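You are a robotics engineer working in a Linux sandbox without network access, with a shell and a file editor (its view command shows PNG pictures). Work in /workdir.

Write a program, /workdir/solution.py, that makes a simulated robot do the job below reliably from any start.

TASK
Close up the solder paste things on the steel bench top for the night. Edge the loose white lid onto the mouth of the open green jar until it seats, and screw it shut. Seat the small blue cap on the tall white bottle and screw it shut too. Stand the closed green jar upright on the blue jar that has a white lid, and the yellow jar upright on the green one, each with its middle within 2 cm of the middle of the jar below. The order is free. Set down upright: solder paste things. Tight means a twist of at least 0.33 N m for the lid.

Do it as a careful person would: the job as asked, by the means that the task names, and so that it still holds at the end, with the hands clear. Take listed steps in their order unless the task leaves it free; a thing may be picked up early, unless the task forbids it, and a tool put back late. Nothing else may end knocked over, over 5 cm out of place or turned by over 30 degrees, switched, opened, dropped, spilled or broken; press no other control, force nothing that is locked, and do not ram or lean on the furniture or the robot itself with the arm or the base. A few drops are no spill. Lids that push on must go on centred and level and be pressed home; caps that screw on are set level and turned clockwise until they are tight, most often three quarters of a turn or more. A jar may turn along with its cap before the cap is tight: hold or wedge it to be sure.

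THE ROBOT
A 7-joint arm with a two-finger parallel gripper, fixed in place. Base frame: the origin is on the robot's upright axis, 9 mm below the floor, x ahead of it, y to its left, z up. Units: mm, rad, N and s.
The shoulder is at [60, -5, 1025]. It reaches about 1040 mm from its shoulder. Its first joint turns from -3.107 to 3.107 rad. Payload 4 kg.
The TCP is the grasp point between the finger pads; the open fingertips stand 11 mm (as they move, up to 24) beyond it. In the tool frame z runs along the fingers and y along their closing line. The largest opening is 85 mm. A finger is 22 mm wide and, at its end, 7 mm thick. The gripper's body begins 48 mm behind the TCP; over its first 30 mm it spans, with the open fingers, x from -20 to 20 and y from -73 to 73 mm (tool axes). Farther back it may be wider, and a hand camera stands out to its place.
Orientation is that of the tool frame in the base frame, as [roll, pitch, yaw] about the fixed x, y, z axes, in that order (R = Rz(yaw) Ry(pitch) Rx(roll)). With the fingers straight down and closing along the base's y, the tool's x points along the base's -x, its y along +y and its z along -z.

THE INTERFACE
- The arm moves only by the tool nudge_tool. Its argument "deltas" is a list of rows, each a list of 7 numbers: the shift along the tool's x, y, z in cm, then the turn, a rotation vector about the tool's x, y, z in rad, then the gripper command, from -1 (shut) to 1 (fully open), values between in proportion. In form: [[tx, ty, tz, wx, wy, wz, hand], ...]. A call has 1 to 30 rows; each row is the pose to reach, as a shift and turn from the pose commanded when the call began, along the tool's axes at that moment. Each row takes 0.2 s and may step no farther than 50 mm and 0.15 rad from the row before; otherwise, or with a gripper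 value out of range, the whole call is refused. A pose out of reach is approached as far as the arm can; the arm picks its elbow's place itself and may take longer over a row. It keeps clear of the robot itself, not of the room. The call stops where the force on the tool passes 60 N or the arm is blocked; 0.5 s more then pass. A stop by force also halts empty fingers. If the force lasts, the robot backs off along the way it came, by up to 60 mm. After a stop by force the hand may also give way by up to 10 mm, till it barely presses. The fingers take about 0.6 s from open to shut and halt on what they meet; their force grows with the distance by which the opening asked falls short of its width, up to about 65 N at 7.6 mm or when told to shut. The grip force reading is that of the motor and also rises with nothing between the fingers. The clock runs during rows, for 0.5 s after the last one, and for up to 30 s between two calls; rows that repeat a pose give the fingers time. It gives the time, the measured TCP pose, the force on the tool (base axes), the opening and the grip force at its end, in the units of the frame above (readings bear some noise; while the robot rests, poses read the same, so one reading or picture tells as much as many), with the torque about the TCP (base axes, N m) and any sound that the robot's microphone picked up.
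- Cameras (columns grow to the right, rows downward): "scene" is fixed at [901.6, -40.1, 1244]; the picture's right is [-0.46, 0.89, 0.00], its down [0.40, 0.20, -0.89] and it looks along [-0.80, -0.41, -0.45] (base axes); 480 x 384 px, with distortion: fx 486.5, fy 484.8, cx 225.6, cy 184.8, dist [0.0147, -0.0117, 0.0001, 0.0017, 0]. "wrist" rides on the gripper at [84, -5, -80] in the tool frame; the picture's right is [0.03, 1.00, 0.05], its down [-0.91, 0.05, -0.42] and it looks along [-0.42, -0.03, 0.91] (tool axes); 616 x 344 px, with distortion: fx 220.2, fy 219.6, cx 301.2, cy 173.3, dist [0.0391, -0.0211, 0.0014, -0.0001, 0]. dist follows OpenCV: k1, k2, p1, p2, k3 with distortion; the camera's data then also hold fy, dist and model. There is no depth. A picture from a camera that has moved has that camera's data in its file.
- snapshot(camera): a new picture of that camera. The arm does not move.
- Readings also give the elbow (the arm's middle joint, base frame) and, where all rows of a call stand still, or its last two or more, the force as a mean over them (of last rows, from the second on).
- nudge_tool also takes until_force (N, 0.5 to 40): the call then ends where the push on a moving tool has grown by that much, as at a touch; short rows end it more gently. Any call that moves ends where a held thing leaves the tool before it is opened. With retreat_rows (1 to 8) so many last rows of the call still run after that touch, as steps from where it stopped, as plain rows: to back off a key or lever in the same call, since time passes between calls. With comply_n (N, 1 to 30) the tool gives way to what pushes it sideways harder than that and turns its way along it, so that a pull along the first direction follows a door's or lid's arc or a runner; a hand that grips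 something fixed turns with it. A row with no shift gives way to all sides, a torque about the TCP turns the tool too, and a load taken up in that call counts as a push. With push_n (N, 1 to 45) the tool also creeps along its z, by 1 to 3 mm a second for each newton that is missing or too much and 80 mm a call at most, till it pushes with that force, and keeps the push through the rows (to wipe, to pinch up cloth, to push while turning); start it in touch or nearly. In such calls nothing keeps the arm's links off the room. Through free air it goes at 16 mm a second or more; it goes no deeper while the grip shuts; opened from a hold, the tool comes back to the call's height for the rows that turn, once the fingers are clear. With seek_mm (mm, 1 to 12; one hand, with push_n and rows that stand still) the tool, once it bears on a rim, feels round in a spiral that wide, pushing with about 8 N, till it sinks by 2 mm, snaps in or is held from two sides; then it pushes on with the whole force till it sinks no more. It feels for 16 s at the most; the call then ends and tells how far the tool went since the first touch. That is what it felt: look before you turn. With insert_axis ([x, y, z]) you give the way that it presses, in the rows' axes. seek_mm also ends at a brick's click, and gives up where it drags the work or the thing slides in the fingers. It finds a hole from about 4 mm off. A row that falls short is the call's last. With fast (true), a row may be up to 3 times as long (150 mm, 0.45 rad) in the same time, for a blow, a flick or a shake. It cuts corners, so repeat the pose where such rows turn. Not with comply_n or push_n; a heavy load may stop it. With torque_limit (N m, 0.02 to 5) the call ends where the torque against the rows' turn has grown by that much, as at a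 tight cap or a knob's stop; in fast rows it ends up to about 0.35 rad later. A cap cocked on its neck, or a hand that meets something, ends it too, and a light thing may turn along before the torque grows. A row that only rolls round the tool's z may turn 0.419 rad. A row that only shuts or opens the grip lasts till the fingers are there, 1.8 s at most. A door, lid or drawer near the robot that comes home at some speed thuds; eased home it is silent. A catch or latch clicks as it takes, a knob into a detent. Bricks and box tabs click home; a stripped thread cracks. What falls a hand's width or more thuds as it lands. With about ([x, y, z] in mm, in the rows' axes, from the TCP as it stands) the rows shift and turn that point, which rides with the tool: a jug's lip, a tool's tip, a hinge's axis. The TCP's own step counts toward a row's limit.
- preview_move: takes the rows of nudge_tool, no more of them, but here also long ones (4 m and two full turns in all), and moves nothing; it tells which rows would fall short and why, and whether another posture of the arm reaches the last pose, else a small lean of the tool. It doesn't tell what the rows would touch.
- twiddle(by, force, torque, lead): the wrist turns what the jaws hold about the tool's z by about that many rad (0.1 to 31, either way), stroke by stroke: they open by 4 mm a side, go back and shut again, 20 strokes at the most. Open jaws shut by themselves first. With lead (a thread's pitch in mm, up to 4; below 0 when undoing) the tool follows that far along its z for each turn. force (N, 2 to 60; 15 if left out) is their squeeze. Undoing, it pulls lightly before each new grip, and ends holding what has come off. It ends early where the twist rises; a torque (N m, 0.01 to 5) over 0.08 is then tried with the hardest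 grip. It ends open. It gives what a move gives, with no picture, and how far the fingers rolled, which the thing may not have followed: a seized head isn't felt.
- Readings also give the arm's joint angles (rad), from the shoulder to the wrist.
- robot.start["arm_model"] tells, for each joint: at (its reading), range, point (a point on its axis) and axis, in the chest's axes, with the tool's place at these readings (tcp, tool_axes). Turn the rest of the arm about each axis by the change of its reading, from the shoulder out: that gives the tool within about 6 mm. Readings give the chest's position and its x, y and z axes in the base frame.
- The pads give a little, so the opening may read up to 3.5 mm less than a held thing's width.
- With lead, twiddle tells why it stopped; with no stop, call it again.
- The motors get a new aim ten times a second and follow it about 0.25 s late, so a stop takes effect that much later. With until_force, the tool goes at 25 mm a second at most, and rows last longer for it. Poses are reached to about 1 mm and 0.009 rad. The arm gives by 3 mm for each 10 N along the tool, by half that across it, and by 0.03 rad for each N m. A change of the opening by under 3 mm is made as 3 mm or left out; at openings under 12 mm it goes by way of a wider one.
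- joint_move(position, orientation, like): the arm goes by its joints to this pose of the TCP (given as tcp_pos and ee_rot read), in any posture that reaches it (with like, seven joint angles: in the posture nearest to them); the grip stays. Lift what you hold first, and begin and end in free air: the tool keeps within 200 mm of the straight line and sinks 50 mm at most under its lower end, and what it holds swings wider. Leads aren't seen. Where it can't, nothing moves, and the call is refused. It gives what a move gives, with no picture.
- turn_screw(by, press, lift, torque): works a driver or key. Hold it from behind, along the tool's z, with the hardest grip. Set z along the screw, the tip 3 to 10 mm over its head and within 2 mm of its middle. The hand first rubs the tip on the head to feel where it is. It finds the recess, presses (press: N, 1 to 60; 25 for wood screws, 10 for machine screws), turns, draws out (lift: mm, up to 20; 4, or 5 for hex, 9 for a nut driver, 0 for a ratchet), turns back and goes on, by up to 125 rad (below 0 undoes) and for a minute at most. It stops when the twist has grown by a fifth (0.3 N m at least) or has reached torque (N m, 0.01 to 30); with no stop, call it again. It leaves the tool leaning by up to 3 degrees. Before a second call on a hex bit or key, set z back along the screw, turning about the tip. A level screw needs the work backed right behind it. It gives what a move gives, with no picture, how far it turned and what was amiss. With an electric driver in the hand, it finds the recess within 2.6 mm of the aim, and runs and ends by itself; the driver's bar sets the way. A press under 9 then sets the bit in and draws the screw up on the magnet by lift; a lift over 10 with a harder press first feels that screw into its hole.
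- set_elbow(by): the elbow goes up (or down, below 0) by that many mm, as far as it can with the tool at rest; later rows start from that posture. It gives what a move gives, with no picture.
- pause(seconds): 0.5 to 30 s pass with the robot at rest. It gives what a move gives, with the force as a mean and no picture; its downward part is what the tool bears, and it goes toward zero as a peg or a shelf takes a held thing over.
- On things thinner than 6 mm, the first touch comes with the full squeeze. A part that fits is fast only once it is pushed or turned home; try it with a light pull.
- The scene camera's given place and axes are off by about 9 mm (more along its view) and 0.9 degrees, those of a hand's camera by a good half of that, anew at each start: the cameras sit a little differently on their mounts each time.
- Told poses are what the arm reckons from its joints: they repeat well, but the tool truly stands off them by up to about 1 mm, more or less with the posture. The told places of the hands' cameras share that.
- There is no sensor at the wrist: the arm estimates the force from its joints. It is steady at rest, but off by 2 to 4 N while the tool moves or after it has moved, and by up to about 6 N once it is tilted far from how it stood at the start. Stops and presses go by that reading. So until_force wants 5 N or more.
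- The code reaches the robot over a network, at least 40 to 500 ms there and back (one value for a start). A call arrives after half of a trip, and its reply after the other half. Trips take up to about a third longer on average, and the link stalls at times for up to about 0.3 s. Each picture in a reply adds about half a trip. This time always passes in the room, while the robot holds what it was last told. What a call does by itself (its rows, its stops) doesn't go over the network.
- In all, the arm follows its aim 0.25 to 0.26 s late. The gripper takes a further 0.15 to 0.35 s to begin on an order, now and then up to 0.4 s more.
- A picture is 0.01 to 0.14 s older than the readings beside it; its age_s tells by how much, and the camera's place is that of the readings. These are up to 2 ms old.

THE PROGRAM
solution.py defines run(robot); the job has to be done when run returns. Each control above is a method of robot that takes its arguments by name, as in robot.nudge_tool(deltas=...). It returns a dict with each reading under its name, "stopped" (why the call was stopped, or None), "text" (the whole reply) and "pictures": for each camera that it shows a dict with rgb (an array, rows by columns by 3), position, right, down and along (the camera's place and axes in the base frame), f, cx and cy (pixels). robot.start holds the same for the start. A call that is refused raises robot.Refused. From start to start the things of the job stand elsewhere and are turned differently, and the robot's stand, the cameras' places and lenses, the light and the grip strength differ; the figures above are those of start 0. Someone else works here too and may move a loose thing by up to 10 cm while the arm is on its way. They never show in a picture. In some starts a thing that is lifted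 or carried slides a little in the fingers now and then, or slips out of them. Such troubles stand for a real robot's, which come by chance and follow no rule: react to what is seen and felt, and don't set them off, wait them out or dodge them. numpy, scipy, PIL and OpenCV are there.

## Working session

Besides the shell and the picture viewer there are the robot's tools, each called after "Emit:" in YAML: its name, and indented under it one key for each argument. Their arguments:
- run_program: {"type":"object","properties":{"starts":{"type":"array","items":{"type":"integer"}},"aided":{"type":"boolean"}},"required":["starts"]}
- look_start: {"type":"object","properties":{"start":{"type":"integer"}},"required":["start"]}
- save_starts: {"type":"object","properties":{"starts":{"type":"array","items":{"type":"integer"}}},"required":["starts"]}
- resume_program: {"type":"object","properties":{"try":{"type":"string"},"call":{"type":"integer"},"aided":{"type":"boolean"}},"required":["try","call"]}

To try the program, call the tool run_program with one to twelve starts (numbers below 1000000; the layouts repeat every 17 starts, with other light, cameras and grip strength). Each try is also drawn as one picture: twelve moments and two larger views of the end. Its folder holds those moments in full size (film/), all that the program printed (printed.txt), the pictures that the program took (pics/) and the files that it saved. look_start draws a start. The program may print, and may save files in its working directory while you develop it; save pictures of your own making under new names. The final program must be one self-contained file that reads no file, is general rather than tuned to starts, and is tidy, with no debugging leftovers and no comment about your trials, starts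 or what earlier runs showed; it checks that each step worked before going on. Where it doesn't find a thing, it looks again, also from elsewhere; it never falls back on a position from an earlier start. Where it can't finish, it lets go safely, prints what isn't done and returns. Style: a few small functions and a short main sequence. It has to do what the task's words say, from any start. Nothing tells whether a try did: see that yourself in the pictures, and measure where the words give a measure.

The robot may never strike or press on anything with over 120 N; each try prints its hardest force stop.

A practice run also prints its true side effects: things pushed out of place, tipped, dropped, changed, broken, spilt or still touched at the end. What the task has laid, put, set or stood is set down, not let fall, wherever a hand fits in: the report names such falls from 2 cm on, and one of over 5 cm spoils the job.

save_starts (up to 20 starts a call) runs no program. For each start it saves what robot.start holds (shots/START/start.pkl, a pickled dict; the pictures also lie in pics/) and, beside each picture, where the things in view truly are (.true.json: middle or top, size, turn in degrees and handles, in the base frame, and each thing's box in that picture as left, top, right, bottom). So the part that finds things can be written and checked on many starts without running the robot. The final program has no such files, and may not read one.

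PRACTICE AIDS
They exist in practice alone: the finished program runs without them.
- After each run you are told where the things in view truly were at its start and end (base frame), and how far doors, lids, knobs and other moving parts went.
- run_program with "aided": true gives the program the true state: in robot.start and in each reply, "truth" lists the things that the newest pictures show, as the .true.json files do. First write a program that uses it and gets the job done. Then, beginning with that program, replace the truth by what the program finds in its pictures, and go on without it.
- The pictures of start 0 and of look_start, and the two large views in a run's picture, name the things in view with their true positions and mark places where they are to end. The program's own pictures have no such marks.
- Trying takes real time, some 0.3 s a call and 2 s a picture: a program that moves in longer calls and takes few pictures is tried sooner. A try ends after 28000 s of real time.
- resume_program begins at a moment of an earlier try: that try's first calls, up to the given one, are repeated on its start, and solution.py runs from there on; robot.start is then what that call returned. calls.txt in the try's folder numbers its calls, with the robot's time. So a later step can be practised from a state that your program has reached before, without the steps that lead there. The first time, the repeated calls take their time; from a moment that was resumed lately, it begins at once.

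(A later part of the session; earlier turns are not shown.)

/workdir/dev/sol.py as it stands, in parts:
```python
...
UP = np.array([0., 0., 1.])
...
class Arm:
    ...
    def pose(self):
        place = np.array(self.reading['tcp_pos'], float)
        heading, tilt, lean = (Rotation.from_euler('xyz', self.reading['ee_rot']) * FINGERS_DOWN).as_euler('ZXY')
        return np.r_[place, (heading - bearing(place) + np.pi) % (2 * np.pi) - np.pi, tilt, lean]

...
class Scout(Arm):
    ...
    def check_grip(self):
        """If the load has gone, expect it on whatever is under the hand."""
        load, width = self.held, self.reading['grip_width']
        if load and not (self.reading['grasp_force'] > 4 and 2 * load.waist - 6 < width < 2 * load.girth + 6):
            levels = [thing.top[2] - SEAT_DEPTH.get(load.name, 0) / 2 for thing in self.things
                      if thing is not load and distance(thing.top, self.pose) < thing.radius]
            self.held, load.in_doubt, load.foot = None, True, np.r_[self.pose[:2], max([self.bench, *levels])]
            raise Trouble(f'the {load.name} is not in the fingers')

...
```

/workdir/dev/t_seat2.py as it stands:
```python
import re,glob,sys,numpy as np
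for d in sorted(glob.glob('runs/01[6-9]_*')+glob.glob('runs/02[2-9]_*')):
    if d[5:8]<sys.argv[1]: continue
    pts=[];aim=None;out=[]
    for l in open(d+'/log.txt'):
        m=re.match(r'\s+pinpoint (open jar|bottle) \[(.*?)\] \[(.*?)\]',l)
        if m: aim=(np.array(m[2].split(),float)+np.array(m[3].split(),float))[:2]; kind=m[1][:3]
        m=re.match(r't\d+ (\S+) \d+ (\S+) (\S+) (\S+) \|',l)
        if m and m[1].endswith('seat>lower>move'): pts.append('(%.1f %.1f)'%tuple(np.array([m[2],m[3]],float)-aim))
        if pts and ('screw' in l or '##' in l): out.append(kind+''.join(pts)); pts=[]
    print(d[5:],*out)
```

```bash
cd /workdir; awk '/KNOCK lid/{f=1} f{print}' runs/023_start4/log.txt | grep -E '##|TRUE|grasp>grip|grasp>move|lower>move|RES|pinpoint' | head -50 | cut -c1-150
```

```text
## KNOCK lid 2 [ 177. -532.  734.] 125 1.375
   pinpoint lid [ 185.   -555.    747.99] [-0.8  0.4  0. ] err [ 0.2  -0.6  -0.01]
   pinpoint lid [ 184.2  -554.6   747.99] [0.  0.4 0. ] err [ 0.2  -0.2  -0.01]
t749 _knock>pick>grasp>move 2 183.6 -554.6 758.9 | 2.75 0.001 0.152 F 1.0 0.6 -0.3 Tz 0.24 w 71.2 g 0.0 q7 1.99 ez 1250 
t751 _knock>pick>grasp>grip 1 183.6 -554.7 759.1 | 2.75 -0.002 0.143 F 3.0 0.7 -2.0 Tz 0.18 w 52.1 g 32.5 q7 2.00 ez 1248 
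t752 _knock>pick>grasp>move 1 184.4 -554.2 783.1 | 2.75 0.001 0.152 F 2.8 1.2 -0.5 Tz -0.03 w 52.1 g 32.4 q7 2.01 ez 1260 
t755 _knock>set_down>lower>move 2 178.3 -532.5 759.1 | 2.74 0.001 0.152 F 2.6 2.1 -0.9 Tz 0.14 w 52.1 g 32.4 q7 1.93 ez 1262 stopped in row 2: the for
t772 _knock>turn_over>grasp>move 4 183.3 -532.5 760.4 | 1.36 0.007 0.557 F 3.3 0.3 0.3 Tz 0.1 w 82.1 g 0.0 q7 0.66 ez 1221 
t776 _knock>turn_over>grasp>grip 1 183.9 -532.1 760.6 | 1.36 -0.000 0.560 F 2.7 1.1 -1.7 Tz 0.11 w 52.1 g 25.9 q7 0.65 ez 1222 
t777 _knock>turn_over>grasp>move 1 182.9 -531.2 785.2 | 1.36 -0.001 0.558 F 4.4 0.4 -1.3 Tz 0.1 w 52.1 g 25.5 q7 0.67 ez 1236 
t784 _knock>turn_over>lower>move 2 166.9 -531.9 765.1 | 1.39 -0.005 -1.009 F -1.7 3.0 -0.3 Tz -0.15 w 52.1 g 25.3 q7 1.70 ez 1052 stopped in row 2: th
t798 _knock>turn_over>grasp>move 4 193.1 -530.8 769.2 | 1.37 -0.001 0.559 F 2.9 0.2 -0.7 Tz 0.19 w 82.5 g 0.2 q7 0.65 ez 1226 
t801 _knock>turn_over>grasp>grip 1 192.9 -531.6 771.0 | 1.36 0.001 0.566 F 3.2 1.3 -1.3 Tz 0.13 w 51.7 g 25.8 q7 0.65 ez 1224 
t802 _knock>turn_over>grasp>move 1 191.8 -530.9 795.7 | 1.36 0.007 0.553 F 3.2 0.0 -0.4 Tz -0.09 w 51.7 g 25.2 q7 0.68 ez 1240 
t808 _knock>turn_over>lower>move 2 167.2 -533.4 754.4 | 1.40 -0.004 -1.011 F -0.8 0.5 -0.7 Tz 0.15 w 51.7 g 26.3 q7 1.69 ez 1037 stopped in row 2: the
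t824 _knock>turn_over>grasp>move 3 177.8 -533.4 762.5 | 1.38 -0.002 0.000 F 3.2 0.4 -1.6 Tz 0.33 w 82.5 g 0.1 q7 0.89 ez 1261 
t826 _knock>turn_over>grasp>grip 1 177.7 -533.6 762.8 | 1.37 -0.002 0.000 F 2.6 0.0 -1.9 Tz 0.3 w 51.7 g 25.2 q7 0.89 ez 1261 
t827 _knock>turn_over>grasp>move 1 177.1 -532.9 787.1 | 1.38 -0.002 0.000 F 2.9 0.6 -1.1 Tz 0.02 w 51.7 g 25.1 q7 0.91 ez 1274 
t841 _knock>turn_over>lower>move 2 184.9 -555.2 762.7 | -2.61 -0.001 0.004 F 1.7 1.5 -0.9 Tz 0.11 w 51.7 g 25.7 q7 -2.35 ez 1275 stopped in row 2: the
   pinpoint lid [ 184.97 -555.25  747.99] [0. 0. 0.] err [-0.03 -0.25 -0.01]
   RES feel_top [10] 738.6
## Trouble: the lid is upside down.
   RES free_spot [] [ 177.34 -532.07  734.27]
t898 put_right>stand_up>turn_over>grasp>move 3 185.0 -554.0 762.0 | -2.75 0.001 0.150 F 2.0 1.7 -0.5 Tz 0.26 w 82.5 g 0.0 q7 -2.35 ez 1298 
t901 put_right>stand_up>turn_over>grasp>grip 1 184.0 -553.8 762.0 | -2.75 0.001 0.150 F 1.8 1.0 -1.6 Tz 0.26 w 51.7 g 25.4 q7 -2.35 ez 1299 
t902 put_right>stand_up>turn_over>grasp>move 1 183.6 -553.6 787.4 | -2.75 -0.002 0.150 F 1.6 2.8 -1.2 Tz 0.11 w 51.7 g 25.8 q7 -2.37 ez 1312 
t917 put_right>stand_up>turn_over>lower>move 2 179.7 -531.6 761.8 | 1.37 -0.004 0.153 F 2.4 0.4 -0.2 Tz 0.09 w 51.7 g 25.6 q7 0.75 ez 1256 stopped in 
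t930 put_right>stand_up>turn_over>grasp>move 4 167.1 -532.0 756.5 | 1.39 0.006 -1.012 F -0.9 1.6 -2.1 Tz 0.03 w 82.5 g 0.2 q7 1.65 ez 1031 
t932 put_right>stand_up>turn_over>grasp>grip 1 167.2 -531.9 756.5 | 1.39 0.006 -1.012 F -0.5 1.5 -2.0 Tz 0.05 w 51.7 g 25.6 q7 1.65 ez 1031 
t933 put_right>stand_up>turn_over>grasp>move 1 167.5 -532.5 782.3 | 1.39 0.002 -1.007 F -0.2 3.6 -3.1 Tz -0.29 w 51.7 g 25.4 q7 1.63 ez 1051 
t942 put_right>stand_up>turn_over>lower>move 2 183.4 -531.3 770.0 | 1.36 -0.001 0.565 F 4.2 3.3 -1.0 Tz 0.39 w 51.7 g 25.5 q7 0.61 ez 1221 stopped in 
t955 put_right>stand_up>turn_over>grasp>move 4 158.3 -531.1 765.3 | 1.39 0.008 -1.011 F -1.0 1.5 -0.2 Tz 0.05 w 82.5 g 0.0 q7 1.66 ez 1044 
t957 put_right>stand_up>turn_over>grasp>grip 1 157.2 -531.8 767.0 | 1.40 -0.001 -1.007 F 1.9 0.4 -3.0 Tz 0.14 w 45.2 g 0.0 q7 1.67 ez 1046 
## Trouble: the lid is not in the fingers.
   RES free_spot [] [ 157.86 -531.33  734.27]
t987 put_right>stand_up>turn_over>grasp>move 3 157.9 -531.3 771.3 | -1.75 0.001 -0.150 F 3.4 0.8 -0.1 Tz 0.11 w 82.5 g 0.0 q7 -1.08 ez 1162 
t990 put_right>stand_up>turn_over>grasp>grip 1 158.5 -531.3 772.4 | -1.75 0.002 -0.150 F 3.0 2.1 0.2 Tz 0.13 w 45.2 g 0.2 q7 -1.08 ez 1163 
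## Trouble: the lid is not in the fingers.
   RES free_spot [] [ 158.5  -531.3   734.27]
t1010 put_right>stand_up>turn_over>grasp>move 3 157.5 -531.5 772.2 | -1.75 -0.002 -0.005 F 2.1 0.2 -0.9 Tz 0.08 w 82.5 g 0.0 q7 -0.96 ez 1181 
t1012 put_right>stand_up>turn_over>grasp>grip 1 158.8 -530.8 772.4 | -1.74 0.002 0.003 F 2.5 0.5 -0.1 Tz -0.01 w 45.2 g 0.0 q7 -0.95 ez 1183 
## Trouble: the lid is not in the fingers.
   RES free_spot [] [ 158.8  -530.8   734.27]
t1032 put_right>stand_up>turn_over>grasp>move 3 158.8 -530.2 772.2 | -1.75 -0.007 0.000 F 2.2 1.7 -1.4 Tz 0.21 w 82.5 g 0.0 q7 -0.96 ez 1182 
t1034 put_right>stand_up>turn_over>grasp>grip 1 158.6 -530.4 772.3 | -1.75 -0.007 0.000 F 2.2 1.6 -1.3 Tz 0.21 w 45.2 g 0.1 q7 -0.96 ez 1182 
## Trouble: the lid is not in the fingers.
   RES free_spot [] [ 158.6  -530.4   734.27]
t1054 put_right>stand_up>turn_over>grasp>move 3 158.2 -530.1 772.0 | -1.75 -0.002 -0.001 F 2.6 0.4 -0.8 Tz 0.11 w 82.5 g 0.1 q7 -0.95 ez 1183 
t1055 put_right>stand_up>turn_over>grasp>grip 1 158.6 -530.3 772.3 | -1.75 0.000 -0.001 F 2.4 -1.5 -0.5 Tz 0.12 w 45.2 g 0.1 q7 -0.96 ez 1183 
## Trouble: the lid is not in the fingers.
```

```bash
cd /workdir; python3 - <<'E'
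s=open('dev/sol.py').read()
def rep(a,b):
    global s
    assert s.count(a)==1,a
    s=s.replace(a,b)
rep('''            self.held, load.in_doubt, load.foot = None, True, np.r_[self.pose[:2], max([self.bench, *levels])]
''','''            load.foot, load.axis = np.r_[self.pose[:2], max([self.bench, *levels])], UP
            self.held, load.in_doubt = None, True
''')
rep('"""If the load has gone, expect it on whatever is under the hand."""','"""If the load has gone, expect it upright on whatever is under the hand."""')
open('dev/sol.py','w').write(s)
E
cat dev/sol.py dev/wrap.py > solution.py
```

```text
(no output)
```

Emit:
run_program:
  starts: [101,102,103,104,105,106,107,108,109,110,111,112]

```text
start 101: the program ran to its end; ended at 552 s after 283 calls; force stops 0; side effects: none; picture: runs/024_start101/film.png
truly, at the start (base frame, mm): solder paste jar middle [558.0, -327.0, 801.0], turned 7.0 degrees; alcohol bottle middle [287.0, -500.0, 863.0], turned 14.0 degrees; solder paste jar middle [533.0, -173.0, 801.0], turned -139.0 degrees; solder paste jar middle [632.0, -118.0, 801.0], turned 47.0 degrees; lid middle [533.0, -173.0, 831.0], turned -139.0 degrees; lid middle [632.0, -118.0, 831.0], turned 47.0 degrees; paste mixer start button middle [645.0, -307.0, 816.0], slid to -0.0 (shut 0.0, open 4.0); lid middle [316.0, -318.0, 777.0], turned 68.0 degrees; paste mixer time dial middle [714.0, -241.0, 810.0], turned to 0.0 degrees (shut 0.0, open 180.0); lid middle [421.0, -377.0, 774.0], turned 64.0 degrees; paste mixer power switch middle [786.0, -180.0, 810.0], turned to 0.0 degrees (shut 0.0, open 90.0); paste mixer lid middle [802.0, -346.0, 965.0], turned to -0.0 degrees (shut 0.0, open 85.0)
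truly, at the end (base frame, mm): solder paste jar middle [533.0, -174.0, 872.0], turned -45.0 degrees; alcohol bottle middle [284.0, -501.0, 863.0], turned -34.0 degrees; solder paste jar middle [533.0, -173.0, 801.0], turned -139.0 degrees; solder paste jar middle [533.0, -175.0, 944.0], turned -36.0 degrees; lid middle [533.0, -175.0, 974.0], turned -36.0 degrees; lid middle [533.0, -174.0, 903.0], turned -168.0 degrees; lid middle [533.0, -173.0, 831.0], turned -139.0 degrees; paste mixer lid middle [802.0, -346.0, 965.0], turned to -0.0 degrees (shut 0.0, open 85.0); paste mixer time dial middle [714.0, -241.0, 810.0], turned to 0.0 degrees (shut 0.0, open 180.0); paste mixer start button middle [645.0, -307.0, 816.0], slid to -0.0 (shut 0.0, open 4.0); paste mixer power switch middle [786.0, -180.0, 810.0], turned to 0.0 degrees (shut 0.0, open 90.0)
truly, parts that move: paste mixer start button slides from 0 (shut) to 4 (open) mm: -0 at the start, -0 to -0 on the way, -0 at the end; paste mixer time dial turns from 0 (shut) to 180 (open) degrees: 0 at the start, 0 to 0 on the way, 0 at the end; paste mixer power switch turns from 0 (shut) to 90 (open) degrees: 0 at the start, 0 to 0 on the way, 0 at the end; paste mixer lid turns from 0 (shut) to 85 (open) degrees: -0 at the start, -0 to -0 on the way, -0 at the end; viscometer spindle turns from 0 (shut) to 360 (open) degrees: 0 at the start, 0 to 0 on the way, 0 at the end; viscometer head slides from 0 (shut) to 53 (open) mm: 0 at the start, 0 to 0 on the way, 0 at the end; viscometer power switch turns from 0 (shut) to 90 (open) degrees: 0 at the start, 0 to 0 on the way, 0 at the end; spatulas drawer slides from 0 (shut) to 344 (open) mm: 0 at the start, 0 to 0 on the way, 0 at the end
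The cap is screwed on with about 0.57 N m.
The lid is screwed on with about 0.42 N m.
The green jar stands on the blue jar, 0 mm off its middle.
The yellow jar stands on the green jar, 0 mm off its middle.

start 102: the program ran to its end; ended at 497 s after 273 calls; force stops 0; side effects: none; picture: runs/024_start102/film.png
truly, at the start (base frame, mm): solder paste jar middle [340.0, -525.0, 792.0], turned -172.0 degrees; alcohol bottle middle [17.0, -586.0, 853.0], turned 75.0 degrees; solder paste jar middle [429.0, -358.0, 792.0], turned 160.0 degrees; solder paste jar middle [542.0, -359.0, 792.0], turned -2.0 degrees; lid middle [174.0, -348.0, 768.0], turned 26.0 degrees; lid middle [215.0, -458.0, 765.0], turned -28.0 degrees; lid middle [429.0, -358.0, 822.0], turned 160.0 degrees
truly, at the end (base frame, mm): solder paste jar middle [429.0, -359.0, 862.0], turned 161.0 degrees; solder paste jar middle [429.0, -358.0, 792.0], turned 160.0 degrees; solder paste jar middle [428.0, -359.0, 933.0], turned -74.0 degrees; lid middle [428.0, -359.0, 963.0], turned -74.0 degrees; lid middle [429.0, -359.0, 892.0], turned 143.0 degrees; lid middle [429.0, -358.0, 822.0], turned 160.0 degrees; paste mixer time dial middle [494.0, -578.0, 801.0], turned to 0.0 degrees (shut 0.0, open 180.0); paste mixer power switch middle [587.0, -570.0, 801.0], turned to 0.0 degrees (shut 0.0, open 90.0); paste mixer lid middle [506.0, -714.0, 954.0], turned to -0.0 degrees (shut 0.0, open 85.0); paste mixer start button middle [401.0, -593.0, 807.0], slid to -0.0 (shut 0.0, open 4.0)
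truly, parts that move: viscometer spindle turns from 0 (shut) to 360 (open) degrees: 0 at the start, 0 to 0 on the way, 0 at the end; viscometer head slides from 0 (shut) to 52 (open) mm: 0 at the start, 0 to 0 on the way, 0 at the end; viscometer power switch turns from 0 (shut) to 90 (open) degrees: 0 at the start, 0 to 0 on the way, 0 at the end; paste mixer start button slides from 0 (shut) to 4 (open) mm: -0 at the start, -0 to -0 on the way, -0 at the end; paste mixer lid turns from 0 (shut) to 85 (open) degrees: -0 at the start, -0 to -0 on the way, -0 at the end; paste mixer time dial turns from 0 (shut) to 180 (open) degrees: 0 at the start, 0 to 0 on the way, 0 at the end; paste mixer power switch turns from 0 (shut) to 90 (open) degrees: 0 at the start, 0 to 0 on the way, 0 at the end; spatulas drawer slides from 0 (shut) to 340 (open) mm: 0 at the start, 0 to 0 on the way, 0 at the end
The cap is screwed on with about 0.58 N m.
The lid is screwed on with about 0.61 N m.
The green jar stands on the blue jar, 0 mm off its middle.
The yellow jar stands on the green jar, 2 mm off its middle.

start 103: the program ran to its end; ended at 809 s after 422 calls; force stops 0; side effects: none; picture: runs/024_start103/film.png
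truly, at the start (base frame, mm): solder paste jar middle [520.0, -217.0, 801.0], turned -92.0 degrees; alcohol bottle middle [202.0, -328.0, 862.0], turned -114.0 degrees; solder paste jar middle [526.0, -72.0, 801.0], turned -138.0 degrees; solder paste jar middle [637.0, 4.0, 801.0], turned 63.0 degrees; lid middle [526.0, -72.0, 831.0], turned -138.0 degrees; lid middle [637.0, 4.0, 831.0], turned 63.0 degrees
truly, at the end (base frame, mm): solder paste jar middle [527.0, -71.0, 872.0], turned 90.0 degrees; alcohol bottle middle [202.0, -330.0, 862.0], turned -134.0 degrees; solder paste jar middle [526.0, -72.0, 801.0], turned -138.0 degrees; solder paste jar middle [527.0, -71.0, 944.0], turned -19.0 degrees; lid middle [527.0, -71.0, 975.0], turned -19.0 degrees; lid middle [527.0, -71.0, 903.0], turned 75.0 degrees; lid middle [526.0, -72.0, 831.0], turned -138.0 degrees; paste mixer lid middle [834.0, -207.0, 966.0], turned to -0.0 degrees (shut 0.0, open 85.0); paste mixer start button middle [673.0, -183.0, 816.0], slid to -0.0 (shut 0.0, open 4.0); paste mixer time dial middle [735.0, -110.0, 810.0], turned to -0.0 degrees (shut 0.0, open 180.0); paste mixer power switch middle [802.0, -42.0, 810.0], turned to 0.0 degrees (shut 0.0, open 90.0); viscometer spindle middle [554.0, -492.0, 1001.0], turned to 0.0 degrees (shut 0.0, open 360.0); viscometer head middle [586.0, -526.0, 1092.0], slid to 0.0 (shut 0.0, open 53.0); viscometer power switch middle [490.0, -430.0, 810.0], turned to 0.0 degrees (shut 0.0, open 90.0)
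truly, parts that move: paste mixer time dial turns from 0 (shut) to 180 (open) degrees: -0 at the start, -0 to -0 on the way, -0 at the end; paste mixer start button slides from 0 (shut) to 4 (open) mm: -0 at the start, -0 to -0 on the way, -0 at the end; paste mixer lid turns from 0 (shut) to 85 (open) degrees: -0 at the start, -0 to -0 on the way, -0 at the end; paste mixer power switch turns from 0 (shut) to 90 (open) degrees: 0 at the start, 0 to 0 on the way, 0 at the end; viscometer spindle turns from 0 (shut) to 360 (open) degrees: 0 at the start, 0 to 0 on the way, 0 at the end; viscometer head slides from 0 (shut) to 53 (open) mm: 0 at the start, 0 to 0 on the way, 0 at the end; viscometer power switch turns from 0 (shut) to 90 (open) degrees: 0 at the start, 0 to 0 on the way, 0 at the end; spatulas drawer slides from 0 (shut) to 346 (open) mm: 0 at the start, 0 to 0 on the way, 0 at the end
The cap is screwed on with about 0.57 N m.
The lid is screwed on with about 0.55 N m.
The green jar stands on the blue jar, 1 mm off its middle.
Trouble: the yellow jar is not in the fingers.
Trouble: the yellow jar is not standing where it was.
The yellow jar stands on the green jar, 1 mm off its middle.

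start 104: the program ran to its end; ended at 749 s after 389 calls; force stops 0; side effects: none; picture: runs/024_start104/film.png
truly, at the start (base frame, mm): solder paste jar middle [414.0, -301.0, 801.0], turned -125.0 degrees; alcohol bottle middle [428.0, -567.0, 864.0], turned 67.0 degrees; solder paste jar middle [585.0, -63.0, 801.0], turned -158.0 degrees; solder paste jar middle [670.0, 38.0, 801.0], turned 65.0 degrees
truly, at the end (base frame, mm): solder paste jar middle [587.0, -62.0, 874.0], turned 16.0 degrees; alcohol bottle middle [421.0, -428.0, 864.0], turned 3.0 degrees; solder paste jar middle [586.0, -63.0, 801.0], turned -158.0 degrees; solder paste jar middle [586.0, -62.0, 947.0], turned 55.0 degrees; lid middle [586.0, -62.0, 978.0], turned 55.0 degrees; lid middle [587.0, -62.0, 905.0], turned -59.0 degrees; lid middle [586.0, -63.0, 832.0], turned -158.0 degrees; paste mixer lid middle [872.0, -197.0, 969.0], turned to -0.0 degrees (shut 0.0, open 85.0); paste mixer start button middle [708.0, -183.0, 817.0], slid to -0.0 (shut 0.0, open 4.0); paste mixer time dial middle [766.0, -106.0, 811.0], turned to -0.0 degrees (shut 0.0, open 180.0); paste mixer power switch middle [829.0, -32.0, 811.0], turned to 0.0 degrees (shut 0.0, open 90.0); viscometer spindle middle [607.0, -505.0, 1006.0], turned to 0.0 degrees (shut 0.0, open 360.0); lid middle [421.0, -428.0, 955.0], turned -175.0 degrees; viscometer head middle [641.0, -538.0, 1098.0], slid to 0.0 (shut 0.0, open 54.0); viscometer power switch middle [538.0, -446.0, 811.0], turned to 0.0 degrees (shut 0.0, open 90.0)
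truly, parts that move: viscometer spindle turns from 0 (shut) to 360 (open) degrees: 0 at the start, 0 to 0 on the way, 0 at the end; viscometer head slides from 0 (shut) to 54 (open) mm: 0 at the start, 0 to 0 on the way, 0 at the end; viscometer power switch turns from 0 (shut) to 90 (open) degrees: 0 at the start, 0 to 0 on the way, 0 at the end; paste mixer start button slides from 0 (shut) to 4 (open) mm: -0 at the start, -0 to -0 on the way, -0 at the end; paste mixer lid turns from 0 (shut) to 85 (open) degrees: -0 at the start, -0 to -0 on the way, -0 at the end; paste mixer time dial turns from 0 (shut) to 180 (open) degrees: -0 at the start, -0 to -0 on the way, -0 at the end; paste mixer power switch turns from 0 (shut) to 90 (open) degrees: 0 at the start, 0 to 0 on the way, 0 at the end; spatulas drawer slides from 0 (shut) to 352 (open) mm: 0 at the start, 0 to 0 on the way, 0 at the end
The cap is screwed on with about 0.45 N m.
The lid is screwed on with about 0.37 N m.
The lid is tightened to about 0.40 N m.
The green jar stands on the blue jar, 1 mm off its middle.
The yellow jar stands on the green jar, 0 mm off its middle.

start 105: the program ran to its end; ended at 558 s after 329 calls; force stops 0; side effects: none; picture: runs/024_start105/film.png
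truly, at the start (base frame, mm): solder paste jar middle [549.0, -444.0, 854.0], turned -145.0 degrees; alcohol bottle middle [234.0, -374.0, 921.0], turned 39.0 degrees; solder paste jar middle [559.0, -156.0, 854.0], turned -161.0 degrees; solder paste jar middle [646.0, -58.0, 854.0], turned 61.0 degrees; lid middle [559.0, -156.0, 887.0], turned -161.0 degrees; lid middle [646.0, -58.0, 887.0], turned 61.0 degrees; lid middle [355.0, -315.0, 828.0], turned 0.0 degrees; lid middle [470.0, -378.0, 825.0], turned 25.0 degrees
truly, at the end (base frame, mm): solder paste jar middle [560.0, -157.0, 932.0], turned 15.0 degrees; alcohol bottle middle [231.0, -373.0, 921.0], turned -27.0 degrees; solder paste jar middle [559.0, -156.0, 854.0], turned -161.0 degrees; solder paste jar middle [562.0, -162.0, 1009.0], turned -17.0 degrees; lid middle [562.0, -162.0, 1042.0], turned -17.0 degrees; lid middle [560.0, -157.0, 965.0], turned 65.0 degrees; lid middle [559.0, -156.0, 887.0], turned -161.0 degrees; paste mixer start button middle [729.0, -238.0, 871.0], slid to -0.0 (shut 0.0, open 4.0); paste mixer lid middle [904.0, -260.0, 1032.0], turned to -0.0 degrees (shut 0.0, open 85.0); paste mixer time dial middle [795.0, -158.0, 864.0], turned to 0.0 degrees (shut 0.0, open 180.0); paste mixer power switch middle [865.0, -83.0, 864.0], turned to 0.0 degrees (shut 0.0, open 90.0); viscometer spindle middle [607.0, -574.0, 1071.0], turned to 0.0 degrees (shut 0.0, open 360.0)
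truly, parts that move: paste mixer start button slides from 0 (shut) to 4 (open) mm: -0 at the start, -0 to -0 on the way, -0 at the end; paste mixer time dial turns from 0 (shut) to 180 (open) degrees: 0 at the start, 0 to 0 on the way, 0 at the end; paste mixer lid turns from 0 (shut) to 85 (open) degrees: -0 at the start, -0 to -0 on the way, -0 at the end; viscometer spindle turns from 0 (shut) to 360 (open) degrees: 0 at the start, 0 to 0 on the way, 0 at the end; viscometer power switch turns from 0 (shut) to 90 (open) degrees: 0 at the start, 0 to 0 on the way, 0 at the end; viscometer head slides from 0 (shut) to 58 (open) mm: 0 at the start, 0 to 0 on the way, 0 at the end; spatulas drawer slides from 0 (shut) to 374 (open) mm: 0 at the start, 0 to 0 on the way, 0 at the end; paste mixer power switch turns from 0 (shut) to 90 (open) degrees: 0 at the start, 0 to 0 on the way, 0 at the end
The cap is screwed on with about 0.49 N m.
The lid is screwed on with about 0.49 N m.
The green jar stands on the blue jar, 0 mm off its middle.
The yellow jar stands on the green jar, 7 mm off its middle.

start 106: the program ran to its end; ended at 674 s after 360 calls; force stops 0; side effects: none; picture: runs/024_start106/film.png
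truly, at the start (base frame, mm): solder paste jar middle [344.0, -590.0, 767.0], turned -136.0 degrees; alcohol bottle middle [144.0, -668.0, 828.0], turned 40.0 degrees; solder paste jar middle [390.0, -484.0, 767.0], turned 150.0 degrees; solder paste jar middle [504.0, -516.0, 767.0], turned -9.0 degrees; viscometer spindle middle [-23.0, -741.0, 963.0], turned to 0.0 degrees (shut 0.0, open 360.0); viscometer head middle [-29.0, -786.0, 1051.0], slid to 0.0 (shut 0.0, open 52.0); lid middle [150.0, -414.0, 744.0], turned -53.0 degrees
truly, at the end (base frame, mm): solder paste jar middle [390.0, -484.0, 837.0], turned 66.0 degrees; alcohol bottle middle [144.0, -668.0, 828.0], turned -36.0 degrees; solder paste jar middle [390.0, -484.0, 767.0], turned 150.0 degrees; solder paste jar middle [390.0, -484.0, 907.0], turned -76.0 degrees; lid middle [390.0, -484.0, 937.0], turned -76.0 degrees; lid middle [390.0, -484.0, 867.0], turned 51.0 degrees; lid middle [390.0, -484.0, 797.0], turned 150.0 degrees; paste mixer power switch middle [470.0, -655.0, 777.0], turned to 0.0 degrees (shut 0.0, open 90.0); paste mixer lid middle [365.0, -780.0, 928.0], turned to -0.0 degrees (shut 0.0, open 85.0); paste mixer time dial middle [378.0, -646.0, 777.0], turned to 0.0 degrees (shut 0.0, open 180.0); paste mixer start button middle [285.0, -643.0, 782.0], slid to -0.0 (shut 0.0, open 4.0); lid middle [144.0, -668.0, 914.0], turned 62.0 degrees
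truly, parts that move: viscometer spindle turns from 0 (shut) to 360 (open) degrees: 0 at the start, 0 to 0 on the way, 0 at the end; viscometer head slides from 0 (shut) to 52 (open) mm: 0 at the start, 0 to 0 on the way, 0 at the end; viscometer power switch turns from 0 (shut) to 90 (open) degrees: 0 at the start, 0 to 0 on the way, 0 at the end; paste mixer lid turns from 0 (shut) to 85 (open) degrees: -0 at the start, -0 to -0 on the way, -0 at the end; paste mixer start button slides from 0 (shut) to 4 (open) mm: -0 at the start, -0 to -0 on the way, -0 at the end; paste mixer time dial turns from 0 (shut) to 180 (open) degrees: 0 at the start, 0 to 0 on the way, 0 at the end; paste mixer power switch turns from 0 (shut) to 90 (open) degrees: 0 at the start, 0 to 0 on the way, 0 at the end; spatulas drawer slides from 0 (shut) to 337 (open) mm: 0 at the start, 0 to 0 on the way, 0 at the end
The cap is screwed on with about 0.59 N m.
Trouble: the lid is not in the fingers.
The lid is screwed on with about 0.42 N m.
The green jar stands on the blue jar, 0 mm off its middle.
The yellow jar stands on the green jar, 0 mm off its middle.

start 107: the program ran to its end; ended at 512 s after 279 calls; force stops 0; side effects: none; picture: runs/024_start107/film.png
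truly, at the start (base frame, mm): solder paste jar middle [283.0, -563.0, 805.0], turned -114.0 degrees; alcohol bottle middle [-16.0, -560.0, 867.0], turned 2.0 degrees; solder paste jar middle [315.0, -457.0, 805.0], turned 159.0 degrees; solder paste jar middle [436.0, -436.0, 805.0], turned 10.0 degrees; lid middle [436.0, -436.0, 835.0], turned 10.0 degrees; lid middle [315.0, -457.0, 835.0], turned 159.0 degrees
truly, at the end (base frame, mm): solder paste jar middle [315.0, -457.0, 877.0], turned 126.0 degrees; alcohol bottle middle [-14.0, -561.0, 867.0], turned -18.0 degrees; solder paste jar middle [315.0, -457.0, 805.0], turned 159.0 degrees; solder paste jar middle [314.0, -456.0, 949.0], turned -84.0 degrees; lid middle [314.0, -456.0, 980.0], turned -84.0 degrees; lid middle [315.0, -457.0, 908.0], turned 166.0 degrees; lid middle [315.0, -457.0, 835.0], turned 159.0 degrees; paste mixer start button middle [403.0, -619.0, 820.0], slid to -0.0 (shut 0.0, open 4.0); paste mixer lid middle [508.0, -744.0, 971.0], turned to -0.0 degrees (shut 0.0, open 85.0); paste mixer time dial middle [498.0, -605.0, 814.0], turned to -0.0 degrees (shut 0.0, open 180.0); paste mixer power switch middle [593.0, -599.0, 814.0], turned to 0.0 degrees (shut 0.0, open 90.0); viscometer head middle [107.0, -819.0, 1099.0], slid to 0.0 (shut 0.0, open 54.0); viscometer power switch middle [100.0, -682.0, 814.0], turned to 0.0 degrees (shut 0.0, open 90.0)
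truly, parts that move: viscometer head slides from 0 (shut) to 54 (open) mm: 0 at the start, 0 to 0 on the way, 0 at the end; viscometer spindle turns from 0 (shut) to 360 (open) degrees: 0 at the start, 0 to 0 on the way, 0 at the end; viscometer power switch turns from 0 (shut) to 90 (open) degrees: 0 at the start, 0 to 0 on the way, 0 at the end; paste mixer start button slides from 0 (shut) to 4 (open) mm: -0 at the start, -0 to -0 on the way, -0 at the end; spatulas drawer slides from 0 (shut) to 348 (open) mm: 0 at the start, 0 to 0 on the way, 0 at the end; paste mixer time dial turns from 0 (shut) to 180 (open) degrees: -0 at the start, -0 to -0 on the way, -0 at the end; paste mixer power switch turns from 0 (shut) to 90 (open) degrees: 0 at the start, 0 to 0 on the way, 0 at the end; paste mixer lid turns from 0 (shut) to 85 (open) degrees: -0 at the start, -0 to -0 on the way, -0 at the end
The cap is screwed on with about 0.59 N m.
The lid is screwed on with about 0.44 N m.
The green jar stands on the blue jar, 1 mm off its middle.
The yellow jar stands on the green jar, 1 mm off its middle.

start 108: the program ran to its end; ended at 524 s after 311 calls; force stops 0; side effects: none; picture: runs/024_start108/film.png
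truly, at the start (base frame, mm): solder paste jar middle [371.0, -526.0, 905.0], turned 74.0 degrees; alcohol bottle middle [26.0, -441.0, 975.0], turned 114.0 degrees; solder paste jar middle [429.0, -331.0, 905.0], turned -178.0 degrees; solder paste jar middle [574.0, -333.0, 905.0], turned 8.0 degrees; lid middle [429.0, -331.0, 939.0], turned -178.0 degrees; lid middle [574.0, -333.0, 939.0], turned 8.0 degrees
truly, at the end (base frame, mm): solder paste jar middle [429.0, -332.0, 986.0], turned 31.0 degrees; alcohol bottle middle [25.0, -441.0, 975.0], turned 92.0 degrees; solder paste jar middle [429.0, -331.0, 905.0], turned -178.0 degrees; solder paste jar middle [428.0, -333.0, 1068.0], turned -44.0 degrees; lid middle [428.0, -333.0, 1102.0], turned -44.0 degrees; lid middle [429.0, -332.0, 1021.0], turned 176.0 degrees; lid middle [429.0, -331.0, 939.0], turned -178.0 degrees; paste mixer time dial middle [512.0, -588.0, 916.0], turned to -0.0 degrees (shut 0.0, open 180.0); paste mixer power switch middle [620.0, -578.0, 916.0], turned to 0.0 degrees (shut 0.0, open 90.0); paste mixer start button middle [406.0, -605.0, 922.0], slid to -0.0 (shut 0.0, open 4.0); paste mixer lid middle [527.0, -744.0, 1092.0], turned to -0.0 degrees (shut 0.0, open 85.0)
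truly, parts that move: paste mixer start button slides from 0 (shut) to 4 (open) mm: -0 at the start, -0 to -0 on the way, -0 at the end; paste mixer time dial turns from 0 (shut) to 180 (open) degrees: -0 at the start, -0 to -0 on the way, -0 at the end; paste mixer lid turns from 0 (shut) to 85 (open) degrees: -0 at the start, -0 to -0 on the way, -0 at the end; viscometer spindle turns from 0 (shut) to 360 (open) degrees: 0 at the start, 0 to 0 on the way, 0 at the end; viscometer power switch turns from 0 (shut) to 90 (open) degrees: 0 at the start, 0 to 0 on the way, 0 at the end; viscometer head slides from 0 (shut) to 60 (open) mm: 0 at the start, 0 to 0 on the way, 0 at the end; paste mixer power switch turns from 0 (shut) to 90 (open) degrees: 0 at the start, 0 to 0 on the way, 0 at the end; spatulas drawer slides from 0 (shut) to 392 (open) mm: 0 at the start, 0 to 0 on the way, 0 at the end
The cap is screwed on with about 0.59 N m.
The lid is screwed on with about 0.48 N m.
The green jar stands on the blue jar, 1 mm off its middle.
The yellow jar stands on the green jar, 1 mm off its middle.

start 109: the program ran to its end; ended at 637 s after 377 calls; force stops 0; side effects: none; picture: runs/024_start109/film.png
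truly, at the start (base frame, mm): solder paste jar middle [533.0, -407.0, 821.0], turned 123.0 degrees; alcohol bottle middle [338.0, -497.0, 885.0], turned 7.0 degrees; solder paste jar middle [533.0, -213.0, 821.0], turned -166.0 degrees; solder paste jar middle [622.0, -139.0, 821.0], turned 26.0 degrees; lid middle [304.0, -347.0, 797.0], turned 42.0 degrees
truly, at the end (base frame, mm): solder paste jar middle [534.0, -213.0, 895.0], turned 50.0 degrees; alcohol bottle middle [336.0, -495.0, 885.0], turned -4.0 degrees; solder paste jar middle [534.0, -213.0, 821.0], turned -166.0 degrees; solder paste jar middle [533.0, -216.0, 969.0], turned -71.0 degrees; lid middle [533.0, -216.0, 1000.0], turned -71.0 degrees; lid middle [534.0, -213.0, 926.0], turned -148.0 degrees; lid middle [534.0, -213.0, 853.0], turned -166.0 degrees; paste mixer start button middle [705.0, -284.0, 837.0], slid to -0.0 (shut 0.0, open 4.0); paste mixer lid middle [868.0, -319.0, 991.0], turned to -0.0 degrees (shut 0.0, open 85.0); paste mixer time dial middle [773.0, -214.0, 831.0], turned to -0.0 degrees (shut 0.0, open 180.0); paste mixer power switch middle [846.0, -148.0, 831.0], turned to 0.0 degrees (shut 0.0, open 90.0); lid middle [336.0, -495.0, 976.0], turned -157.0 degrees; viscometer head middle [593.0, -629.0, 1121.0], slid to 0.0 (shut 0.0, open 55.0); viscometer power switch middle [501.0, -524.0, 831.0], turned to 0.0 degrees (shut 0.0, open 90.0)
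truly, parts that move: viscometer spindle turns from 0 (shut) to 360 (open) degrees: 0 at the start, 0 to 0 on the way, 0 at the end; viscometer head slides from 0 (shut) to 55 (open) mm: 0 at the start, 0 to 0 on the way, 0 at the end; paste mixer start button slides from 0 (shut) to 4 (open) mm: -0 at the start, -0 to -0 on the way, -0 at the end; paste mixer time dial turns from 0 (shut) to 180 (open) degrees: -0 at the start, -0 to -0 on the way, -0 at the end; viscometer power switch turns from 0 (shut) to 90 (open) degrees: 0 at the start, 0 to 0 on the way, 0 at the end; paste mixer lid turns from 0 (shut) to 85 (open) degrees: -0 at the start, -0 to -0 on the way, -0 at the end; paste mixer power switch turns from 0 (shut) to 90 (open) degrees: 0 at the start, 0 to 0 on the way, 0 at the end; spatulas drawer slides from 0 (shut) to 354 (open) mm: 0 at the start, 0 to 0 on the way, 0 at the end
Trouble: only these were found: ['yellow jar', 'blue jar', 'open jar', 'cap', 'lid'].
The cap is screwed on with about 0.48 N m.
The lid is screwed on with about 0.46 N m.
The green jar stands on the blue jar, 0 mm off its middle.
The yellow jar stands on the green jar, 3 mm off its middle.

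start 110: the program ran to its end; ended at 772 s after 328 calls; force stops 0; side effects: none; picture: runs/024_start110/film.png
truly, at the start (base frame, mm): solder paste jar middle [274.0, -588.0, 775.0], turned -155.0 degrees; alcohol bottle middle [35.0, -526.0, 836.0], turned -20.0 degrees; solder paste jar middle [373.0, -522.0, 775.0], turned 151.0 degrees; solder paste jar middle [502.0, -526.0, 775.0], turned 3.0 degrees; lid middle [129.0, -461.0, 752.0], turned -3.0 degrees; lid middle [373.0, -522.0, 805.0], turned 151.0 degrees; lid middle [175.0, -600.0, 749.0], turned -24.0 degrees
truly, at the end (base frame, mm): solder paste jar middle [373.0, -522.0, 846.0], turned 154.0 degrees; alcohol bottle middle [35.0, -528.0, 836.0], turned -51.0 degrees; solder paste jar middle [373.0, -522.0, 775.0], turned 151.0 degrees; solder paste jar middle [373.0, -522.0, 916.0], turned -71.0 degrees; lid middle [373.0, -522.0, 946.0], turned -71.0 degrees; lid middle [373.0, -522.0, 876.0], turned 50.0 degrees; lid middle [373.0, -522.0, 805.0], turned 151.0 degrees; paste mixer power switch middle [461.0, -685.0, 785.0], turned to 0.0 degrees (shut 0.0, open 90.0); paste mixer time dial middle [367.0, -681.0, 785.0], turned to 0.0 degrees (shut 0.0, open 180.0); paste mixer lid middle [361.0, -817.0, 937.0], turned to -0.0 degrees (shut 0.0, open 85.0); paste mixer start button middle [273.0, -684.0, 790.0], slid to -0.0 (shut 0.0, open 4.0); lid middle [35.0, -528.0, 924.0], turned 176.0 degrees
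truly, parts that move: viscometer spindle turns from 0 (shut) to 360 (open) degrees: 0 at the start, 0 to 0 on the way, 0 at the end; viscometer head slides from 0 (shut) to 52 (open) mm: 0 at the start, 0 to 0 on the way, 0 at the end; viscometer power switch turns from 0 (shut) to 90 (open) degrees: 0 at the start, 0 to 0 on the way, 0 at the end; paste mixer start button slides from 0 (shut) to 4 (open) mm: -0 at the start, -0 to -0 on the way, -0 at the end; paste mixer time dial turns from 0 (shut) to 180 (open) degrees: 0 at the start, 0 to 0 on the way, 0 at the end; paste mixer lid turns from 0 (shut) to 85 (open) degrees: -0 at the start, -0 to -0 on the way, -0 at the end; paste mixer power switch turns from 0 (shut) to 90 (open) degrees: 0 at the start, 0 to 0 on the way, 0 at the end; spatulas drawer slides from 0 (shut) to 340 (open) mm: 0 at the start, 0 to 0 on the way, 0 at the end
The cap is screwed on with about 0.65 N m.
Trouble: the lid is not in the fingers.
The lid is screwed on with about 0.50 N m.
The green jar stands on the blue jar, 1 mm off its middle.
The yellow jar stands on the green jar, 0 mm off its middle.

start 111: the program ran to its end; ended at 552 s after 282 calls; force stops 0; side effects: none; picture: runs/024_start111/film.png
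truly, at the start (base frame, mm): solder paste jar middle [357.0, -497.0, 881.0], turned -1.0 degrees; alcohol bottle middle [-2.0, -459.0, 950.0], turned 172.0 degrees; solder paste jar middle [426.0, -368.0, 881.0], turned -177.0 degrees; solder paste jar middle [556.0, -374.0, 881.0], turned -6.0 degrees; lid middle [426.0, -368.0, 915.0], turned -177.0 degrees; lid middle [162.0, -375.0, 855.0], turned 19.0 degrees; lid middle [217.0, -513.0, 851.0], turned 48.0 degrees; lid middle [556.0, -374.0, 915.0], turned -6.0 degrees
truly, at the end (base frame, mm): solder paste jar middle [426.0, -369.0, 961.0], turned -60.0 degrees; alcohol bottle middle [-1.0, -457.0, 950.0], turned 162.0 degrees; solder paste jar middle [426.0, -368.0, 881.0], turned -177.0 degrees; solder paste jar middle [427.0, -368.0, 1041.0], turned -71.0 degrees; lid middle [427.0, -368.0, 1074.0], turned -71.0 degrees; lid middle [426.0, -369.0, 995.0], turned -174.0 degrees; lid middle [426.0, -368.0, 915.0], turned -177.0 degrees; paste mixer time dial middle [546.0, -552.0, 892.0], turned to -0.0 degrees (shut 0.0, open 180.0); paste mixer start button middle [441.0, -571.0, 898.0], slid to -0.0 (shut 0.0, open 4.0); paste mixer lid middle [562.0, -705.0, 1064.0], turned to -0.0 degrees (shut 0.0, open 85.0); paste mixer power switch middle [651.0, -541.0, 892.0], turned to 0.0 degrees (shut 0.0, open 90.0)
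truly, parts that move: viscometer spindle turns from 0 (shut) to 360 (open) degrees: 0 at the start, 0 to 0 on the way, 0 at the end; viscometer head slides from 0 (shut) to 59 (open) mm: 0 at the start, 0 to 0 on the way, 0 at the end; viscometer power switch turns from 0 (shut) to 90 (open) degrees: 0 at the start, 0 to 0 on the way, 0 at the end; paste mixer start button slides from 0 (shut) to 4 (open) mm: -0 at the start, -0 to -0 on the way, -0 at the end; paste mixer time dial turns from 0 (shut) to 180 (open) degrees: -0 at the start, -0 to -0 on the way, -0 at the end; paste mixer lid turns from 0 (shut) to 85 (open) degrees: -0 at the start, -0 to -0 on the way, -0 at the end; paste mixer power switch turns from 0 (shut) to 90 (open) degrees: 0 at the start, 0 to 0 on the way, 0 at the end; spatulas drawer slides from 0 (shut) to 384 (open) mm: 0 at the start, 0 to 0 on the way, 0 at the end
The cap is screwed on with about 0.57 N m.
The lid is screwed on with about 0.50 N m.
The green jar stands on the blue jar, 1 mm off its middle.
The yellow jar stands on the green jar, 1 mm off its middle.

start 112: the program ran to its end; ended at 505 s after 262 calls; force stops 0; side effects: none; picture: runs/024_start112/film.png
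truly, at the start (base frame, mm): solder paste jar middle [604.0, -138.0, 872.0], turned -76.0 degrees; alcohol bottle middle [297.0, -502.0, 939.0], turned -105.0 degrees; solder paste jar middle [661.0, -2.0, 872.0], turned -151.0 degrees; solder paste jar middle [748.0, 63.0, 872.0], turned 24.0 degrees; lid middle [661.0, -2.0, 905.0], turned -151.0 degrees; lid middle [432.0, -173.0, 846.0], turned -4.0 degrees
truly, at the end (base frame, mm): solder paste jar middle [661.0, -1.0, 950.0], turned -82.0 degrees; alcohol bottle middle [294.0, -500.0, 939.0], turned -144.0 degrees; solder paste jar middle [661.0, -2.0, 872.0], turned -151.0 degrees; solder paste jar middle [661.0, -1.0, 1028.0], turned 76.0 degrees; lid middle [661.0, -1.0, 1061.0], turned 76.0 degrees; lid middle [661.0, -1.0, 983.0], turned -167.0 degrees; lid middle [661.0, -2.0, 905.0], turned -151.0 degrees; paste mixer time dial middle [773.0, -148.0, 882.0], turned to 0.0 degrees (shut 0.0, open 180.0); paste mixer start button middle [703.0, -225.0, 888.0], slid to -0.0 (shut 0.0, open 4.0); paste mixer lid middle [877.0, -257.0, 1051.0], turned to -0.0 degrees (shut 0.0, open 85.0); paste mixer power switch middle [847.0, -77.0, 882.0], turned to 0.0 degrees (shut 0.0, open 90.0)
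truly, parts that move: paste mixer start button slides from 0 (shut) to 4 (open) mm: -0 at the start, -0 to -0 on the way, -0 at the end; paste mixer time dial turns from 0 (shut) to 180 (open) degrees: 0 at the start, 0 to 0 on the way, 0 at the end; paste mixer lid turns from 0 (shut) to 85 (open) degrees: -0 at the start, -0 to -0 on the way, -0 at the end; viscometer spindle turns from 0 (shut) to 360 (open) degrees: 0 at the start, 0 to 0 on the way, 0 at the end; viscometer head slides from 0 (shut) to 58 (open) mm: 0 at the start, 0 to 0 on the way, 0 at the end; viscometer power switch turns from 0 (shut) to 90 (open) degrees: 0 at the start, 0 to 0 on the way, 0 at the end; paste mixer power switch turns from 0 (shut) to 90 (open) degrees: 0 at the start, 0 to 0 on the way, 0 at the end; spatulas drawer slides from 0 (shut) to 376 (open) mm: 0 at the start, 0 to 0 on the way, 0 at the end
The cap is screwed on with about 0.57 N m.
The lid is screwed on with about 0.56 N m.
The green jar stands on the blue jar, 0 mm off its middle.
The yellow jar stands on the green jar, 0 mm off its middle.
```

```bash
cd /workdir; python3 dev/t_seat2.py 024; grep -nE 'search (bottle|open|cap|lid)|##|mount' runs/024_start109/log.txt | head -24 | cut -c1-170; awk '/green jar stands/{f=1} f{print}' runs/024_start105/log.txt | tail -22 | cut -c1-140; grep real runs/024_*/log.txt | cut -c1-80
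```

```text
024_start101 bot(-0.3 -0.2) ope(0.1 0.2)
024_start102 bot(-0.4 0.3) ope(-0.9 -0.2)
024_start103 bot(-0.4 -0.5) ope(-0.3 -0.7)
024_start104 bot(-0.4 -0.5) ope(0.3 -0.6)(0.5 0.8)
024_start105 bot(0.1 0.5) ope(1.1 0.1)
024_start106 bot(-0.3 -0.1) ope(-0.2 -0.9)
024_start107 bot(-0.6 -0.7)(0.6 0.6) ope(0.4 0.7)
024_start108 bot(0.6 -0.2)(0.1 0.2)(-0.7 0.4)(-0.7 -0.1)(-0.3 -1.3)(0.7 0.9)(0.6 0.8)(-0.8 1.5)(0.7 -1.0)(1.5 -0.4) ope(0.3 -0.8)(0.4 0.3)
024_start109 bot(0.0 0.4)(-0.9 0.3) ope(0.0 -0.5)
024_start110 bot(-1.3 -0.2) ope(-0.2 -1.0)
024_start111 bot(-0.5 0.2) ope(-0.5 -0.3)
024_start112 bot(-0.6 0.1) ope(-0.3 -0.7)
17:   search open jar 0.91 [ 532.5  -410.    776.16] 
18:   search cap 0.92 [ 305.   -345.    776.16] 
19:   search lid 0.71 [ 422.5  -420.    776.16] 
20:## Trouble: only these were found: ['yellow jar', 'blue jar', 'open jar', 'cap', 'lid'].
36:   search open jar 0.88 [ 532.5  -405.    786.06] 
37:   search bottle 0.73 [ 340.   -497.5   786.06] 
38:   search cap 0.91 [ 307.5  -345.    786.06] 
39:   search lid 0.98 [ 427.5  -417.5   786.06] 
57:   mount [1.   0.9  2.48] [  3.45   2.57 -12.62] [0.21 0.08 0.11 0.55 2.99 0.03 0.3  0.54 0.23 0.37 0.41 0.32]
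58:   mount [1.11 1.13 2.66] [  4.32   2.57 -13.25] [0.33 0.17 0.13 0.38 3.05 0.1  0.4  0.53 0.35 0.34 0.46 0.34]
59:   mount [0.87 0.96 2.76] [  3.76   2.91 -13.25] [0.25 0.11 0.16 0.44 2.93 0.19 0.31 0.56 0.28 0.42 0.47 0.31]
62:   search open jar 0.89 [ 532.5  -407.5   785.33] 
63:   search bottle 0.74 [ 337.5  -497.5   785.33] 
64:   search cap 0.91 [ 302.5  -347.5   785.33] 
65:   search lid 0.99 [ 422.5  -417.5   785.33] 
140:## The cap is screwed on with about 0.48 N m.
263:## The lid is screwed on with about 0.46 N m.
287:## The green jar stands on the blue jar, 0 mm off its middle.
310:## The yellow jar stands on the green jar, 3 mm off its middle.
t534 stack>pick>grasp>settle>move 1 644.4 -57.7 869.8 | -1.50 -0.000 0.004 F 2.2 0.9 0.1 Tz 0.0 w 85.1 g 0.2 q7 -1.16 ez 1296 
t535 stack>pick>grasp>settle>move 1 645.4 -58.6 870.9 | -1.50 -0.000 0.004 F 1.2 1.1 -1.2 Tz -0.04 w 85.1 g 0.0 q7 -1.16 ez 1296 
t536 stack>pick>grasp>grip 1 645.4 -58.6 870.7 | -1.50 -0.007 -0.003 F 0.8 -0.1 -1.9 Tz -0.07 w 67.6 g 30.5 q7 -1.17 ez 1294 
t537 stack>pick>grasp>move 1 645.5 -57.4 894.7 | -1.50 0.006 -0.004 F 1.9 -0.3 -6.8 Tz -0.1 w 67.6 g 30.3 q7 -1.18 ez 1305 
t538 stack>locate>look_down_on>travel>move 2 645.1 -57.6 928.1 | -1.50 0.006 -0.004 F 1.2 0.7 -7.0 Tz -0.13 w 67.6 g 30.5 q7 -1.20 ez 1315 
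t540 stack>locate>look_down_on>travel>move 6 577.5 -78.6 1066.3 | -1.52 -0.002 0.007 F 1.2 0.2 -6.4 Tz 0.04 w 67.6 g 30.7 q7 -1.24 ez 1375 
   pic 41 stack>locate>look_down_on>look
   pinpoint green jar [ 559.6  -156.3   971.99] [-0.4  0.   0. ] 
t546 stack>set_down>travel>move 12 559.9 -156.5 1050.3 | -2.75 0.000 0.000 F 3.1 1.3 -7.5 Tz 0.04 w 67.3 g 36.5 q7 -2.32 ez 1353 
t546 stack>set_down>lower>settle>move 1 559.3 -155.7 1050.1 | -2.76 -0.000 0.000 F 1.7 0.7 -6.6 Tz -0.02 w 67.3 g 36.3 q7 -2.33 ez 1354 
t547 stack>set_down>lower>settle>move 1 558.6 -156.7 1049.5 | -2.75 -0.000 0.000 F 2.1 0.7 -5.8 Tz -0.05 w 67.3 g 36.5 q7 -2.33 ez 1354 
t548 stack>set_down>lower>settle>move 1 558.8 -156.7 1051.1 | -2.74 -0.000 0.000 F 1.8 -0.4 -5.3 Tz -0.18 w 67.3 g 36.0 q7 -2.32 ez 1354 
t550 stack>set_down>lower>move 2 560.2 -156.0 1027.9 | -2.75 -0.000 0.000 F 2.9 2.0 -4.7 Tz 0.05 w 67.3 g 35.9 q7 -2.31 ez 1350 stopped in r
t551 stack>set_down>let_go>grip 1 560.2 -156.2 1028.1 | -2.75 -0.000 0.000 F 2.4 2.3 -1.3 Tz -0.09 w 84.7 g 0.0 q7 -2.31 ez 1350 
t552 stack>set_down>let_go>move 3 559.5 -156.6 1094.2 | -2.75 0.002 0.001 F 2.7 -0.3 -1.4 Tz -0.02 w 84.7 g 0.0 q7 -2.36 ez 1359 
t553 stack>set_down>let_go>grip 1 559.1 -156.1 1093.9 | -2.75 0.002 0.001 F 1.7 -0.1 -1.7 Tz -0.07 w 84.7 g 0.1 q7 -2.36 ez 1360 
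t555 stack>locate>look_down_on>travel>move 5 638.4 -139.6 1103.5 | -2.57 0.004 -0.004 F 0.5 0.6 -0.1 Tz -0.07 w 84.7 g 0.0 q7 -2.33 ez 1307 
   pic 42 stack>locate>look_down_on>look
   pinpoint yellow jar [ 559.2  -156.3  1049.38] [ 3.2 -6.   0. ] 
## The yellow jar stands on the green jar, 7 mm off its middle.
t558 move 2 636.7 -139.3 1144.3 | -2.57 0.006 0.005 F 3.1 -0.3 -1.1 Tz -0.09 w 84.7 g 0.1 q7 -2.56 ez 1304  out of reach, approached as far 
real 1276.3879058361053 cpu 75.157102123
runs/024_start101/log.txt:real 1214.6638388633728 cpu 76.100336048
runs/024_start102/log.txt:real 1092.8996987342834 cpu 72.210996986
runs/024_start103/log.txt:real 1587.8278245925903 cpu 92.414400346
runs/024_start104/log.txt:real 1322.1946368217468 cpu 75.489819267
runs/024_start105/log.txt:real 1276.3879058361053 cpu 75.157102123
runs/024_start106/log.txt:real 1540.4501795768738 cpu 78.242642756
runs/024_start107/log.txt:real 1138.2562131881714 cpu 73.665898529
runs/024_start108/log.txt:real 1163.5090162754059 cpu 78.061753392
runs/024_start109/log.txt:real 1353.7796742916107 cpu 114.732910896
runs/024_start110/log.txt:real 1625.9328904151917 cpu 74.937195296
runs/024_start111/log.txt:real 974.3663256168365 cpu 74.526416548
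runs/024_start112/log.txt:real 901.1627185344696 cpu 73.888155091
```

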